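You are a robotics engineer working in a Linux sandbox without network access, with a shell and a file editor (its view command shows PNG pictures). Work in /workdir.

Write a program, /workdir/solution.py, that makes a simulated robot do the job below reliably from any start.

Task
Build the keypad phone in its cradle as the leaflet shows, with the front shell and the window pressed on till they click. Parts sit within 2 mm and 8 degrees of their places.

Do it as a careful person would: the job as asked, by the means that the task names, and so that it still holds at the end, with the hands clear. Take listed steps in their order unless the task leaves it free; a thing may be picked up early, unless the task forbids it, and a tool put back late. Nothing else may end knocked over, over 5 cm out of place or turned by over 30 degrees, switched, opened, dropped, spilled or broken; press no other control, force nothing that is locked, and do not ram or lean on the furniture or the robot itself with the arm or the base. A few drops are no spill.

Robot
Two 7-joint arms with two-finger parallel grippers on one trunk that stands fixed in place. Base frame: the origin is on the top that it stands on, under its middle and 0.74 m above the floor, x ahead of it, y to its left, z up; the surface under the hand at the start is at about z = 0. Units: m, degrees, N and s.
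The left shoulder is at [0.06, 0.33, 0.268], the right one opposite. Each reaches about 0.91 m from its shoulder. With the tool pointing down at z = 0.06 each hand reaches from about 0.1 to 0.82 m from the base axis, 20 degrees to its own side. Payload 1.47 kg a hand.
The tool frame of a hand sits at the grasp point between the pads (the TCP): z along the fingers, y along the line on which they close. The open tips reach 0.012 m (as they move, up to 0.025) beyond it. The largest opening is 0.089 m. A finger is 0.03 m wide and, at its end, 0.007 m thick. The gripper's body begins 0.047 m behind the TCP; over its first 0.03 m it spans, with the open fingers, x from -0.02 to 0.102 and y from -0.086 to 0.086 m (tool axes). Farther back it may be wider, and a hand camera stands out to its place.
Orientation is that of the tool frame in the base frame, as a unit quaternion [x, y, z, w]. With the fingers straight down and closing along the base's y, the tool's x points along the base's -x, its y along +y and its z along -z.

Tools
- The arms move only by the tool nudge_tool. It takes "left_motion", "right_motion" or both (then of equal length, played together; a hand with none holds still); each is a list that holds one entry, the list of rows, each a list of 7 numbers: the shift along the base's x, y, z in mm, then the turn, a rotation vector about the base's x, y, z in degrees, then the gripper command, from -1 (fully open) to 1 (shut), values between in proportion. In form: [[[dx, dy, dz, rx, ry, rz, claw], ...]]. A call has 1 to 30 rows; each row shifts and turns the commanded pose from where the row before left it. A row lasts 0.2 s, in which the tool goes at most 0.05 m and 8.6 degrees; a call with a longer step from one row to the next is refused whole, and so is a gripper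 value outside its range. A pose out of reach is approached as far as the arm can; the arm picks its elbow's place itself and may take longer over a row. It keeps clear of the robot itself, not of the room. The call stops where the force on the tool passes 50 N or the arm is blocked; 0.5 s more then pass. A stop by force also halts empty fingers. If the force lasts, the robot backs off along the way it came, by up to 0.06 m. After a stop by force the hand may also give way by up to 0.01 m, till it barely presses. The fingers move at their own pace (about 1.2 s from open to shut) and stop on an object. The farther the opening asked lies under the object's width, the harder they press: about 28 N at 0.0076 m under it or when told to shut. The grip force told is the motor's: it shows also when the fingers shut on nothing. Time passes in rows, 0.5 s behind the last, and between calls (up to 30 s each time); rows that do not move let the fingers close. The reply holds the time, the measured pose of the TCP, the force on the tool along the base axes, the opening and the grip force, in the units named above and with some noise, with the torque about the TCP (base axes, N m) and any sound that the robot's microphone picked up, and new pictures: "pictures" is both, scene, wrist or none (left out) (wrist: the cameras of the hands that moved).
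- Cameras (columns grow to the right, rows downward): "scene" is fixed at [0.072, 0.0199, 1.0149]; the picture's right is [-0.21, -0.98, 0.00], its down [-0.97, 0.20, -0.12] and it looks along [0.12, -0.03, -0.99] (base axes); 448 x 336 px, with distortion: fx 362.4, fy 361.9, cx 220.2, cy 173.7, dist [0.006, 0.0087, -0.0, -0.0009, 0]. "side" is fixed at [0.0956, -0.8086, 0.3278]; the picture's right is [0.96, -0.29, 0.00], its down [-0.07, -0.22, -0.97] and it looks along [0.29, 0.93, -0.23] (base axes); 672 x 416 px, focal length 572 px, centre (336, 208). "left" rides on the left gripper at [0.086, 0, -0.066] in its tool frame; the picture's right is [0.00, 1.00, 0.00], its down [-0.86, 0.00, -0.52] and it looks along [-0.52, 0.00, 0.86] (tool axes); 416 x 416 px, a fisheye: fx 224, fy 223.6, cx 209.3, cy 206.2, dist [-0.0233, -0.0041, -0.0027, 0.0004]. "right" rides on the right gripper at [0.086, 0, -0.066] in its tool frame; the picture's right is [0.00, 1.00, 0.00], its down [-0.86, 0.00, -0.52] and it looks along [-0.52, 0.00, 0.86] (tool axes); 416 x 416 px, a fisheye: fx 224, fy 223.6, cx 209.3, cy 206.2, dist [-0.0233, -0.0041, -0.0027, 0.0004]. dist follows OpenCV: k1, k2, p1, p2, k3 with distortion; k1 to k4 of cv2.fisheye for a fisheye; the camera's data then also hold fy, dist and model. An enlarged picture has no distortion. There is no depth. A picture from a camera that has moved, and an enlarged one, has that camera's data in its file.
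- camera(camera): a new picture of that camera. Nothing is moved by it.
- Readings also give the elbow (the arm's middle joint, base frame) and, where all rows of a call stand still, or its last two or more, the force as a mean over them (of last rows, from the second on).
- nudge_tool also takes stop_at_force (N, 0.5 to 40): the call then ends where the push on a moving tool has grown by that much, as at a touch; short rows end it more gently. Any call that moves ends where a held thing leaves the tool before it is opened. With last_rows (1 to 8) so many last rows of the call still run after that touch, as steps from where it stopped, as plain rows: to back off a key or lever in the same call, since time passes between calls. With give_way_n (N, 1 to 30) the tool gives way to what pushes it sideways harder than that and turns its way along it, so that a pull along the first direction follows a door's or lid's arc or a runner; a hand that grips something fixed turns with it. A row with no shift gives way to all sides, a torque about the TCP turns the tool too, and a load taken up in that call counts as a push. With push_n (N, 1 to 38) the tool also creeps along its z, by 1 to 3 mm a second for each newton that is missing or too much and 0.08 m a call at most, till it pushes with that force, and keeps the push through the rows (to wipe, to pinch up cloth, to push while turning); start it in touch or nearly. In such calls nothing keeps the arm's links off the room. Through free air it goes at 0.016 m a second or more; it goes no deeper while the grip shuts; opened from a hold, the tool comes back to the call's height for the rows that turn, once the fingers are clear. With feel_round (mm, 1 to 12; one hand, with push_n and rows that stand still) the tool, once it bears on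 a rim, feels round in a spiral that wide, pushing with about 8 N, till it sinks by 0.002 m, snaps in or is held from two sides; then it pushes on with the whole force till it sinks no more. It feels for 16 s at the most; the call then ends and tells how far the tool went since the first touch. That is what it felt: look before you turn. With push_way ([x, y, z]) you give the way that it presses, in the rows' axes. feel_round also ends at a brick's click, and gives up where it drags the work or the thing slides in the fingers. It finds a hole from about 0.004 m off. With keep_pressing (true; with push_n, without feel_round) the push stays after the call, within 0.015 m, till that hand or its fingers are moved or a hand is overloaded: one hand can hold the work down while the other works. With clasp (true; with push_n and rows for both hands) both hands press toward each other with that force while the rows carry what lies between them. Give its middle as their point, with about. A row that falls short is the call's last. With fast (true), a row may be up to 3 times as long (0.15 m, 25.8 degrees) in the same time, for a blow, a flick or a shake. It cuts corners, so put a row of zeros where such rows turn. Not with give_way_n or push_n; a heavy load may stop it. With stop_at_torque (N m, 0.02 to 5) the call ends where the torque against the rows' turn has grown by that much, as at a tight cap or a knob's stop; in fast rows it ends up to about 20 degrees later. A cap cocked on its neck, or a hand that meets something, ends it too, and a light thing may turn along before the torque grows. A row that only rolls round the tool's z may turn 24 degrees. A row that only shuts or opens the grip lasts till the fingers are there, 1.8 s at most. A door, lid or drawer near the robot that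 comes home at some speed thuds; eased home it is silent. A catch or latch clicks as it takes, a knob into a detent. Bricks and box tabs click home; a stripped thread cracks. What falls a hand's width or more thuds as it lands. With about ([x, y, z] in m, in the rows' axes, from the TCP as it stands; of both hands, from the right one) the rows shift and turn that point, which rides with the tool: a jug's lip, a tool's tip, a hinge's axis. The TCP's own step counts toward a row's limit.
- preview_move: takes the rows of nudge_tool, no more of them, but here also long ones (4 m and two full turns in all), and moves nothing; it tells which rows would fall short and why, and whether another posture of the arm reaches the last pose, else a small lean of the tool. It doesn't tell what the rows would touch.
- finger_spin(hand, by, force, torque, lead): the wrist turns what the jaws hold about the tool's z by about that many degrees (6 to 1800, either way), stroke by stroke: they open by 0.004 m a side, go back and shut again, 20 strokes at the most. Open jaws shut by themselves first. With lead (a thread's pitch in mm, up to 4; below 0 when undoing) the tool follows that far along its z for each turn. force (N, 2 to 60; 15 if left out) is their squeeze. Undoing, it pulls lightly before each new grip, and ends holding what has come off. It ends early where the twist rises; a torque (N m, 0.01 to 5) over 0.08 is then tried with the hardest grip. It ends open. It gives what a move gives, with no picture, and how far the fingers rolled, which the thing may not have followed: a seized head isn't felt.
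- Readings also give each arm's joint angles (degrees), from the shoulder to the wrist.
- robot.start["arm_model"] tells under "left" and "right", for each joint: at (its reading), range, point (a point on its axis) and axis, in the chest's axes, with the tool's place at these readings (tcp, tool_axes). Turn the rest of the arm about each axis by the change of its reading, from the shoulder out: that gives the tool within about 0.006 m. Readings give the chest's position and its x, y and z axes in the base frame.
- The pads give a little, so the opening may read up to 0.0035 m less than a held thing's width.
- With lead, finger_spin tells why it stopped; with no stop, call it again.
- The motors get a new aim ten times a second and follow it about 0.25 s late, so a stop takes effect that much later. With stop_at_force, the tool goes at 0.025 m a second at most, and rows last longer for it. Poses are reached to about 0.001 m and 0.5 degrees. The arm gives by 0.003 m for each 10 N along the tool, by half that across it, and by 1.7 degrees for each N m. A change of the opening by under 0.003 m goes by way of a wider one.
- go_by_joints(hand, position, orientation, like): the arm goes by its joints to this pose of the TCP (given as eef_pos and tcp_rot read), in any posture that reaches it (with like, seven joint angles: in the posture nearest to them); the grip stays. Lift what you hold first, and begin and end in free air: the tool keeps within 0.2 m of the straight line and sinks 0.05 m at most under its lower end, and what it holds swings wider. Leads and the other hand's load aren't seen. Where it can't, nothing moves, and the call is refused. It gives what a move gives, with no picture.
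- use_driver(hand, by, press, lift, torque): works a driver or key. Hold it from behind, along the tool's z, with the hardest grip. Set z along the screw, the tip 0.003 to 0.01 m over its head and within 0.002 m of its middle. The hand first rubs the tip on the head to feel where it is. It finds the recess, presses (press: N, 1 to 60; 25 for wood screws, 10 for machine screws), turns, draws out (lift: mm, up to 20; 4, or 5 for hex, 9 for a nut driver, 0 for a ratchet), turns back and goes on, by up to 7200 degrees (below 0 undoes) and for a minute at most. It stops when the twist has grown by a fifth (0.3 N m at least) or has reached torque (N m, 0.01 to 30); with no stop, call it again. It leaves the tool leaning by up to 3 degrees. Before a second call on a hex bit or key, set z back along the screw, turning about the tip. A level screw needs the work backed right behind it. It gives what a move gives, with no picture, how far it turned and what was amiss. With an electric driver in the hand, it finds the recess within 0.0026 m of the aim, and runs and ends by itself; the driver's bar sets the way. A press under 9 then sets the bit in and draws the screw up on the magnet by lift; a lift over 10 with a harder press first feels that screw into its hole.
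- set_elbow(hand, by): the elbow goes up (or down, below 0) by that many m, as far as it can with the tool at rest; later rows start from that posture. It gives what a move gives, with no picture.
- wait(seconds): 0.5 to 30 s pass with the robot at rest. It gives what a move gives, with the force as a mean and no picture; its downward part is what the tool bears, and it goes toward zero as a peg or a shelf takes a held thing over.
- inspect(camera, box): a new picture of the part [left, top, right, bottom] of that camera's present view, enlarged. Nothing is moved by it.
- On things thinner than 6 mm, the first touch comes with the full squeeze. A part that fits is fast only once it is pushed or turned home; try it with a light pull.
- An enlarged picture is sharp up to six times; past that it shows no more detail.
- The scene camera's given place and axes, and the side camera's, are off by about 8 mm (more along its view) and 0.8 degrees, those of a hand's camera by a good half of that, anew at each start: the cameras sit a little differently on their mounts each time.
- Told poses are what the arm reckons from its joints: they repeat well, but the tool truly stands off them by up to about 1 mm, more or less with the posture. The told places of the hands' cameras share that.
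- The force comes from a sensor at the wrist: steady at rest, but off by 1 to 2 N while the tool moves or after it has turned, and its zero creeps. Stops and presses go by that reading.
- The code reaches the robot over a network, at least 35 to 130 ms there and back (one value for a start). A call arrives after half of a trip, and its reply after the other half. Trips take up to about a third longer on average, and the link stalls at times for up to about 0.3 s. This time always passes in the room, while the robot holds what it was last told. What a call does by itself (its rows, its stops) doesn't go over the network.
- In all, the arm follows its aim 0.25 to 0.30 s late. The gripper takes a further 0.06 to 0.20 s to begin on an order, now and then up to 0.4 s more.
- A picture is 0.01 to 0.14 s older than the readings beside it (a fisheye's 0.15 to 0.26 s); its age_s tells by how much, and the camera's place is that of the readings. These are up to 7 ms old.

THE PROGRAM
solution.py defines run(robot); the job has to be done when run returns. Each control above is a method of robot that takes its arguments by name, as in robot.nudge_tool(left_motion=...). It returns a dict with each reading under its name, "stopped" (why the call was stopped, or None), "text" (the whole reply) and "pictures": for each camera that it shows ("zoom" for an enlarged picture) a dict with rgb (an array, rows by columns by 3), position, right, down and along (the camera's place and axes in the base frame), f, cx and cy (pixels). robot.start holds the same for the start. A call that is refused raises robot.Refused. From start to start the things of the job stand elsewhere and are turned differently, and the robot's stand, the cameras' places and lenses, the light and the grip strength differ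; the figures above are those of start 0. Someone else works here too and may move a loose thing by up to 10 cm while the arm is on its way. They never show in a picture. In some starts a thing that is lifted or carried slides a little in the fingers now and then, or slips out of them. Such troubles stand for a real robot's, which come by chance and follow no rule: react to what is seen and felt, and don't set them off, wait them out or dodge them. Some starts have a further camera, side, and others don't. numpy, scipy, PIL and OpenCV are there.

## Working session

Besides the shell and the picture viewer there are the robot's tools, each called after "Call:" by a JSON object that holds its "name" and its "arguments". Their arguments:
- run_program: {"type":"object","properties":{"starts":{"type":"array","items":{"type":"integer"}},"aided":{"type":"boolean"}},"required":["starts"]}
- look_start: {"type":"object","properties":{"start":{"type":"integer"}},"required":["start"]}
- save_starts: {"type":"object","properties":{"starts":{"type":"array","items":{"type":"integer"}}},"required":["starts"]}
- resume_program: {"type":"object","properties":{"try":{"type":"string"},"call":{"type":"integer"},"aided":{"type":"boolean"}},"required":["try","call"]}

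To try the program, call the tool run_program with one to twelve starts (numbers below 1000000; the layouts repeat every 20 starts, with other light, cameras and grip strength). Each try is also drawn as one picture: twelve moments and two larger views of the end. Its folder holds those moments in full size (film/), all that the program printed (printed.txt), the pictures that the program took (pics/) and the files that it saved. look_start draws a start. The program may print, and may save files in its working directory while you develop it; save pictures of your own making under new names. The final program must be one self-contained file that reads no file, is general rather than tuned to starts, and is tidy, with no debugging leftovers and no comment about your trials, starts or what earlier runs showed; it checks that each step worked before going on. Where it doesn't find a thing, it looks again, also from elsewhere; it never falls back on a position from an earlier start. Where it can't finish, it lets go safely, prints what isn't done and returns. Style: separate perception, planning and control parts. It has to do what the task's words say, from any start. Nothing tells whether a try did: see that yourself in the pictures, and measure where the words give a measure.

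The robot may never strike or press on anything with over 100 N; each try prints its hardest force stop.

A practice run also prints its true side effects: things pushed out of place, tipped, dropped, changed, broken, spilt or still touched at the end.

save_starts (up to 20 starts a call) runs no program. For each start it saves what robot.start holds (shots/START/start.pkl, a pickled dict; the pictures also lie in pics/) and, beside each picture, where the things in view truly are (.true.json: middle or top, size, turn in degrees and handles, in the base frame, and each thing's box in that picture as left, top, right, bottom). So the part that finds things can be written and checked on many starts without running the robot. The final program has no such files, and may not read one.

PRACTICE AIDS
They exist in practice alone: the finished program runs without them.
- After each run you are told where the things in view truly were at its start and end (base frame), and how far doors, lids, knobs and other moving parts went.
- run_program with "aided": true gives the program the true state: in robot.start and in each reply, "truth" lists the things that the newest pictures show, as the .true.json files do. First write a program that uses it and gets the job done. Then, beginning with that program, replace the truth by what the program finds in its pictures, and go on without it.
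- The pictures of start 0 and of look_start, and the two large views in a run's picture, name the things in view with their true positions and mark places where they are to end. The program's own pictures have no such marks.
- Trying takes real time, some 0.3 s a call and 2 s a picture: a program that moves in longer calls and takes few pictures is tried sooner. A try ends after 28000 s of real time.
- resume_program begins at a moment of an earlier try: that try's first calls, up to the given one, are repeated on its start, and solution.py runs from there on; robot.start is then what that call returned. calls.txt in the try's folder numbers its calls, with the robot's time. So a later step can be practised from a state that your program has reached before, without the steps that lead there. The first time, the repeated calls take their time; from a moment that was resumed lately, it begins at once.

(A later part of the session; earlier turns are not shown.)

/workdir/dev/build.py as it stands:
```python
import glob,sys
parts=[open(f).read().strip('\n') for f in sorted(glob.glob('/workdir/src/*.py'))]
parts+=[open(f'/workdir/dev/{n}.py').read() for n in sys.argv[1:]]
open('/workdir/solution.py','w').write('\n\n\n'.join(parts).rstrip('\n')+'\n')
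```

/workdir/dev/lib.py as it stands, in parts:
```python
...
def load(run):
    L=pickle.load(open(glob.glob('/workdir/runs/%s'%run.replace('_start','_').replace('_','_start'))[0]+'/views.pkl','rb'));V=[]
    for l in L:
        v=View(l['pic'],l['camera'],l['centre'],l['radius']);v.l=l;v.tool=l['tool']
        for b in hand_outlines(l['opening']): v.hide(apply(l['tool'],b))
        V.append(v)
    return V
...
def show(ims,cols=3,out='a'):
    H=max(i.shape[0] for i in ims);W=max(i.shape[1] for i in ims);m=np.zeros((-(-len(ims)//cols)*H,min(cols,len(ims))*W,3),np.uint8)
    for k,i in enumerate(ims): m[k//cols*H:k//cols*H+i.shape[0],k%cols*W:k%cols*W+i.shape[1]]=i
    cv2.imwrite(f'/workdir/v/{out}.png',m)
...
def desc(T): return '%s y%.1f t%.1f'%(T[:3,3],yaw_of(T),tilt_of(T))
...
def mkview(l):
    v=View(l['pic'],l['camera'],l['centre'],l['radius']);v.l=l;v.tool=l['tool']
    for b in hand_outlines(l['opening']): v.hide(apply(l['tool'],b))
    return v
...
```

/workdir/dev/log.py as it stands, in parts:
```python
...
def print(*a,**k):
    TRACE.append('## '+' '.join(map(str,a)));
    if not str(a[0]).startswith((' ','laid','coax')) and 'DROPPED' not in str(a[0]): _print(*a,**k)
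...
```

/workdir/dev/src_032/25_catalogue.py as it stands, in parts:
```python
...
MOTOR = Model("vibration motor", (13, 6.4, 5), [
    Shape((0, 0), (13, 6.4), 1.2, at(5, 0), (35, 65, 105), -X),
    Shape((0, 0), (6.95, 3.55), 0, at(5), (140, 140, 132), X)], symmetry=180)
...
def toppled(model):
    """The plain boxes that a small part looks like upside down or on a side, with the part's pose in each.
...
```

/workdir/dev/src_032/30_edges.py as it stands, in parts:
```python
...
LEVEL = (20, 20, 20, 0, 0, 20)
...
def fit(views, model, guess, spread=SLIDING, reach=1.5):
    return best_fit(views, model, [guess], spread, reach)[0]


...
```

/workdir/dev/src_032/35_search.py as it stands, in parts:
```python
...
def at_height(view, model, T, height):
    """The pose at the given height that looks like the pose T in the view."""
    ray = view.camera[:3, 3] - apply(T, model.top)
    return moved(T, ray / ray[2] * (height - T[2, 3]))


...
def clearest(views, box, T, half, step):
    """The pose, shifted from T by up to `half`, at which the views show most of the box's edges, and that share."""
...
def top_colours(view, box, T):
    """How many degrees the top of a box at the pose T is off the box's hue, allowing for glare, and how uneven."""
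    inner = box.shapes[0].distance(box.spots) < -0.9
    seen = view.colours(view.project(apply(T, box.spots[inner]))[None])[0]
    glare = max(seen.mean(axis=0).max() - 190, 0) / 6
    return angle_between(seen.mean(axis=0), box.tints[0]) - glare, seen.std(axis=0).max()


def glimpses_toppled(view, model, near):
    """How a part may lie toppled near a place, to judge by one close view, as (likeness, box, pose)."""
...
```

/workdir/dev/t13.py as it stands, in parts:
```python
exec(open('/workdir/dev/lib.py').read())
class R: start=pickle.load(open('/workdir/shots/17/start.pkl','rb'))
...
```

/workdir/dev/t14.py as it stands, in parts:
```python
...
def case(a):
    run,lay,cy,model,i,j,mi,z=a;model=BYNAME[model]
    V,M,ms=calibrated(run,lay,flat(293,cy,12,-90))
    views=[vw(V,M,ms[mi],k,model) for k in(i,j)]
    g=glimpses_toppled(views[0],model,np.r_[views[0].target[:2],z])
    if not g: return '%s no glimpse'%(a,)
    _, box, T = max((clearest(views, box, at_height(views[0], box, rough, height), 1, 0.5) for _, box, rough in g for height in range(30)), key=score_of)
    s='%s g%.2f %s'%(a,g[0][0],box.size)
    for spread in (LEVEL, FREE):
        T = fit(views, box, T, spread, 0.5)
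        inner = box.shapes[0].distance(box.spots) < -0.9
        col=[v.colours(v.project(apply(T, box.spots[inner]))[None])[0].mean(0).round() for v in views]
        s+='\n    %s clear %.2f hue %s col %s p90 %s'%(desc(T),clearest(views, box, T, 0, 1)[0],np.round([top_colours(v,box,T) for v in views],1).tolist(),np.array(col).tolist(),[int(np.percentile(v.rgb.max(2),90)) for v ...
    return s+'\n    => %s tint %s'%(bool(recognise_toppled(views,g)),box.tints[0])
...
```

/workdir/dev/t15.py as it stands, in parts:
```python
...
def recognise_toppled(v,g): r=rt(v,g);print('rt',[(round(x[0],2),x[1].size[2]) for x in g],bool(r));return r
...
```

```bash
cd /workdir && grep '^##' runs/035_start157/trace.txt | grep "NONE near \[3[23]" | cut -c4-150 | head -12; cat > dev/t18.py <<'E'
exec(open('/workdir/dev/lib.py').read())
L=pickle.load(open('/workdir/runs/035_start157/views.pkl','rb'))
ks=[k for k in range(66,193) if L[k]['radius']<25 and np.linalg.norm(L[k]['centre'][:2]-(333,199))<18];print(ks)
show([cv2.putText(cv2.resize(L[k]['pic']['rgb'][...,::-1].copy(),(220,220)),'%d %s'%(k,L[k]['side']),(2,14),0,.5,(0,255,255)) for k in [61,62,63,64,65]+ks[:13]+[189,191,193,195,196,201]],6)
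for k in ks:
    if k-1 in ks: continue
    j=k
    while j+1 in ks and j<k+2: j+=1
    views=[mkview(L[k]),mkview(L[j])];g=glimpses_toppled(views[0],MOTOR,L[k]['centre']-MOTOR.top)
    if not g: print(k,'none');continue
    _, box, T = max((clearest(views, box, at_height(views[0], box, rough, height), 1, 0.5) for _, box, rough in g for height in range(30)), key=score_of)
    T = fit(views, box, T, LEVEL, 0.5)
    print(k,j,box.size,desc(T),'clear %.2f'%clearest(views, box, T, 0, 1)[0],np.round([top_colours(v,box,T) for v in views],1).tolist(),bool(recognise_toppled(views,g)),flush=True)
E
timeout 90 python3 dev/t18.py
```

```text
   v68 measured vibration motor right 0.38 -0.69/-0.69 NONE near [334. 199.  -0.] 
   v81 measured vibration motor right 0.46 -0.70/-0.70 NONE near [334. 204.   5.] 
   v160 measured vibration motor left 0.21  NONE near [321. 392.  16.] 
   v163 measured vibration motor left 0.00  NONE near [321. 368.  16.] 
   v166 measured vibration motor right 0.00  NONE near [321. 344.  16.] 
   v169 measured vibration motor right 0.00  NONE near [321. 320.  16.] 
   v172 measured vibration motor right 0.00  NONE near [321. 296.  16.] 
   v175 measured vibration motor right 0.00  NONE near [321. 272.  16.] 
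   v178 measured vibration motor right 0.00  NONE near [320. 248.  16.] 
[66, 67, 68, 79, 80, 81, 189, 190, 191, 192]
66 68 [ 6.4 13.   5. ] [333.34 199.1    0.79] y6.0 t0.0 clear 0.69 [[2.9, 15.2], [4.7, 12.4]] False
79 81 [ 6.4 13.   5. ] [333.37 198.97   0.73] y5.8 t0.0 clear 0.70 [[2.6, 12.6], [3.6, 8.7]] False
189 191 [ 6.4 13.   5. ] [333.62 198.89   0.27] y5.0 t0.0 clear 0.83 [[2.2, 17.5], [1.9, 8.4]] True
```

View /workdir/v/a.png

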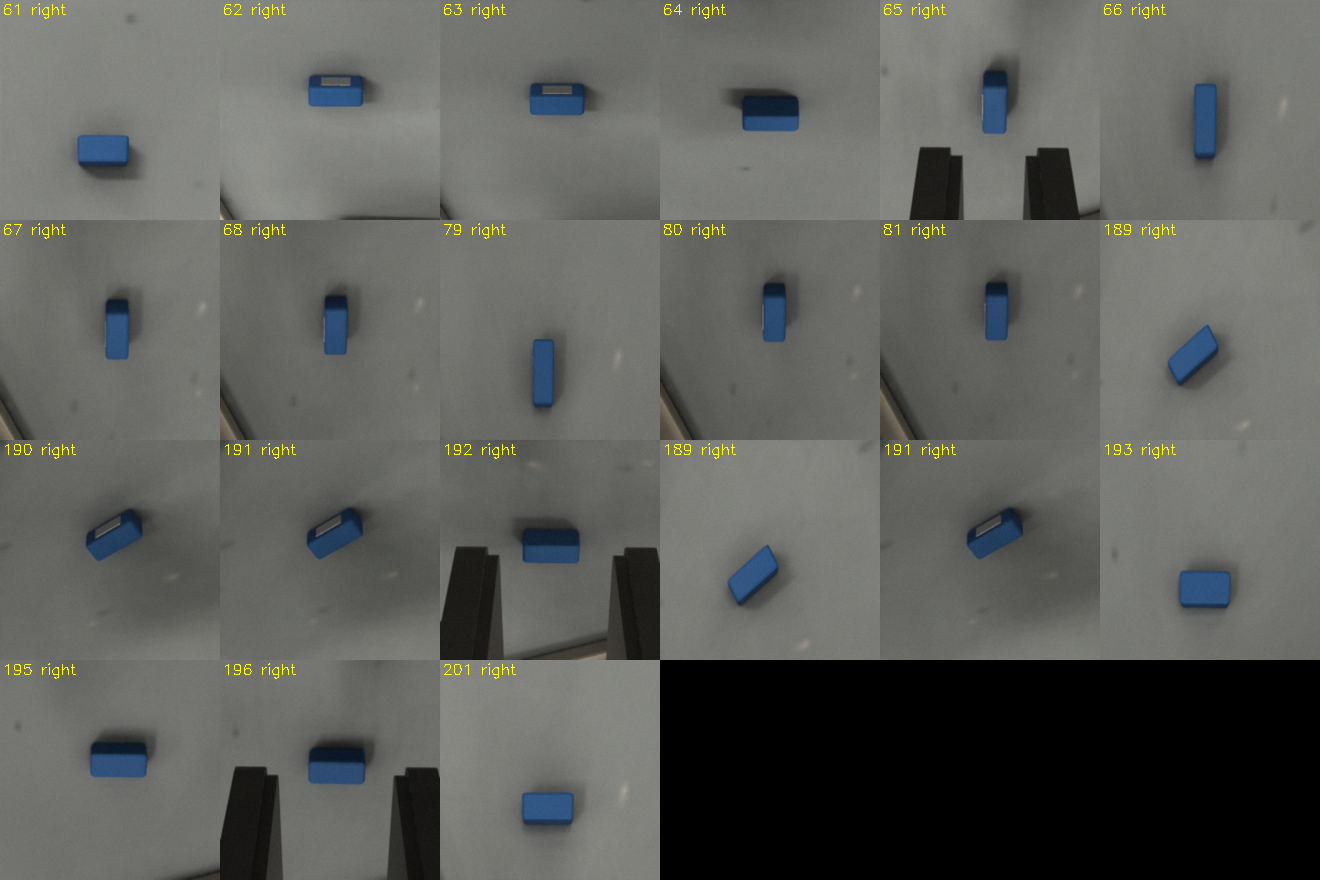

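```bash
cd /workdir && cat dev/m_box1.py | head -30; cat > dev/t19.py <<'E'
exec(open('/workdir/dev/lib.py').read())
L=pickle.load(open('/workdir/runs/035_start157/views.pkl','rb'))
for k,j,t in ((57,59,'up'),(61,63,'side'),(66,68,'side'),(79,81,'side'),(189,191,'side'),(193,195,'up'),(197,199,'up'),(201,203,'side')):
    views=[mkview(L[k]),mkview(L[j])];g=glimpses_toppled(views[0],MOTOR,L[k]['centre']-MOTOR.top);print(k,t)
    for bx in toppled(MOTOR):
        gg=[x for x in g if x[1] is bx]
        if gg:
            s, box, T = max((clearest(views, box, at_height(views[0], box, rough, height), 1, 0.5) for _, box, rough in gg for height in range(30)), key=score_of)
            T = fit(views, box, T, LEVEL, 0.5)
            print('  ',box.size,'g %.2f s %.2f'%(gg[0][0],s),desc(T),'clear %.2f'%clearest(views, box, T, 0, 1)[0],np.round([top_colours(v,box,T) for v in views],1).tolist(),flush=True)
E
timeout 90 python3 dev/t19.py
```

```text
import sys;K=int(sys.argv[1]);sys.argv=sys.argv[:1]
__name__='x';exec(open('/workdir/dev/planall.py').read())
cv2.setNumThreads(1)
for o in pickle.load(open('/workdir/dev/boxes.pkl','rb'))[K::2]:
    m=BYNAME[o['name']];V=[mkview(l) for l in o['views']]
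    B=mk(int(o['run'][-2:])%20).bench;B.active.phone=moved(B.cradle,0.4*Z)
    for x in SEATS:
        if x is m: break
        B.lying.pop(x,None);B.built[x]=inverse(B.active.phone)@B.seat(B.active,x)
    g=glimpses_toppled(V[0],m,V[0].target-m.top);r=g and recognise_toppled(V,g)
    if not r: print(o['true'],o['run'],o['i'],'none');continue
    box,T=r;P=apply(T,box.spots);d=P[:,2]-Relief(T[:3,3],B.things(B.active,without=m),0).under(P)
    inner = box.shapes[0].distance(box.spots) < -0.9;hs=[]
    for v in V:
        seen = v.colours(v.project(apply(T, box.spots[inner]))[None])[0];hs+=[angle_between(seen.mean(axis=0), box.tints[0]),seen.std(axis=0).max()]
    print(o['true'],m.name[:5],o['run'][-2:],o['i'],'proud',np.percentile(d,(10,30,50)).round(1),'share %.2f'%clearest(V,box,T,0,1)[0],'hue',np.round(hs),flush=True)
57 up
   [ 6.4 13.   5. ] g 0.93 s 0.83 [228.16 326.7    0.13] y93.1 t0.0 clear 0.85 [[1.6, 1.9], [3.4, 1.2]]
   [ 5.  13.   6.4] g 0.71 s 0.63 [227.79 327.02   0.44] y93.1 t0.0 clear 0.63 [[1.6, 1.6], [3.5, 2.3]]
   [ 5.   6.4 13. ] g 0.63 s 0.45 [224.61 325.13   1.46] y93.8 t0.0 clear 0.43 [[1.6, 1.5], [23.4, 1.7]]
61 side
   [ 6.4 13.   5. ] g 0.78 s 0.76 [214.81 238.75   0.35] y3.0 t0.0 clear 0.81 [[2.4, 17.9], [1.0, 7.0]]
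   [ 5.  13.   6.4] g 0.90 s 0.82 [214.45 238.75   0.47] y2.6 t0.0 clear 0.82 [[2.3, 10.9], [1.0, 2.6]]
   [ 5.   6.4 13. ] g 0.70 s 0.50 [215.86 234.48  -0.42] y-176.7 t0.0 clear 0.52 [[2.7, 1.2], [23.3, 3.0]]
66 side
   [ 6.4 13.   5. ] g 0.78 s 0.67 [333.34 199.1    0.79] y6.0 t0.0 clear 0.69 [[2.9, 15.2], [4.7, 12.4]]
   [ 5.  13.   6.4] g 0.93 s 0.61 [332.82 199.08  -0.56] y5.9 t0.0 clear 0.64 [[1.8, 1.5], [4.3, 12.2]]
   [ 5.   6.4 13. ] g 0.77 s 0.57 [332.72 200.5   -0.3 ] y4.5 t0.0 clear 0.55 [[1.5, 1.2], [3.5, 9.7]]
79 side
   [ 6.4 13.   5. ] g 0.79 s 0.69 [333.37 198.97   0.73] y5.8 t0.0 clear 0.70 [[2.6, 12.6], [3.6, 8.7]]
   [ 5.  13.   6.4] g 0.93 s 0.61 [333.3  198.99  -0.62] y4.2 t0.0 clear 0.63 [[1.8, 1.4], [2.2, 2.5]]
   [ 5.   6.4 13. ] g 0.79 s 0.58 [333.67 200.62   0.26] y5.6 t0.0 clear 0.57 [[1.9, 10.6], [1.8, 1.2]]
189 side
   [ 6.4 13.   5. ] g 0.84 s 0.80 [333.62 198.89   0.27] y5.0 t0.0 clear 0.83 [[2.2, 17.5], [1.9, 8.4]]
   [ 5.  13.   6.4] g 0.89 s 0.78 [333.31 199.37   0.45] y4.9 t0.0 clear 0.84 [[2.4, 6.7], [1.7, 1.8]]
   [ 5.   6.4 13. ] g 0.73 s 0.50 [334.41 200.96   0.8 ] y4.7 t0.0 clear 0.50 [[2.0, 1.4], [23.4, 3.1]]
193 up
   [ 6.4 13.   5. ] g 0.94 s 0.82 [213.12 238.75   0.03] y95.4 t0.0 clear 0.86 [[1.6, 1.7], [2.9, 1.4]]
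   [ 5.  13.   6.4] g 0.76 s 0.66 [213.11 239.14   0.31] y95.3 t0.0 clear 0.59 [[1.6, 1.4], [2.9, 1.1]]
   [ 5.   6.4 13. ] g 0.66 s 0.45 [209.47 236.42   1.53] y5.3 t0.0 clear 0.40 [[1.7, 1.1], [23.4, 1.4]]
197 up
   [ 6.4 13.   5. ] g 0.95 s 0.79 [213.92 238.99  -0.03] y96.6 t0.0 clear 0.84 [[1.6, 1.3], [3.6, 7.6]]
   [ 5.  13.   6.4] g 0.79 s 0.66 [213.93 239.31   0.16] y96.4 t0.0 clear 0.63 [[1.6, 1.3], [3.4, 5.4]]
   [ 5.   6.4 13. ] g 0.64 s 0.43 [210.39 236.29   1.08] y8.6 t0.0 clear 0.40 [[1.6, 1.3], [23.4, 1.4]]
201 side
   [ 6.4 13.   5. ] g 0.88 s 0.82 [333.9  198.26   0.19] y97.0 t0.0 clear 0.85 [[2.1, 9.3], [2.6, 12.1]]
   [ 5.  13.   6.4] g 0.93 s 0.86 [333.88 198.35  -0.2 ] y96.8 t0.0 clear 0.83 [[2.2, 1.4], [2.8, 2.0]]
   [ 5.   6.4 13. ] g 0.71 s 0.52 [330.84 196.33   3.01] y96.5 t0.0 clear 0.45 [[2.2, 1.2], [23.5, 1.6]]
```

```bash
cd /workdir && python3 dev/build.py && python3 -B -c "import solution; print(callable(solution.run))" && grep -nE "pickle|open\(|TRACE|truth|START|sleep" solution.py; sed -n 1,25p solution.py; diff dev/solution_032.py solution.py | grep -c '^[<>]'
```

```text
True
1238:def way_into_the_open(model, T, others, room):
1970:        way = way_into_the_open(model, T, bench.things(bench.active, without=model), bench.room)
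"""Builds the keypad phone in its cradle, in the order of the leaflet."""

import contextlib
import copy
import functools
import heapq
import itertools
from dataclasses import dataclass

import cv2
import numpy as np
from scipy.spatial.transform import Rotation


# --------------------------------------------------------------------------------------
# Geometry. Lengths are in mm, angles in degrees, poses are 4 x 4 matrices.
# --------------------------------------------------------------------------------------

X, Y, Z = np.eye(3)


def unit(v):
    return v / np.maximum(np.linalg.norm(v, axis=-1, keepdims=True), 1e-12)


13
```

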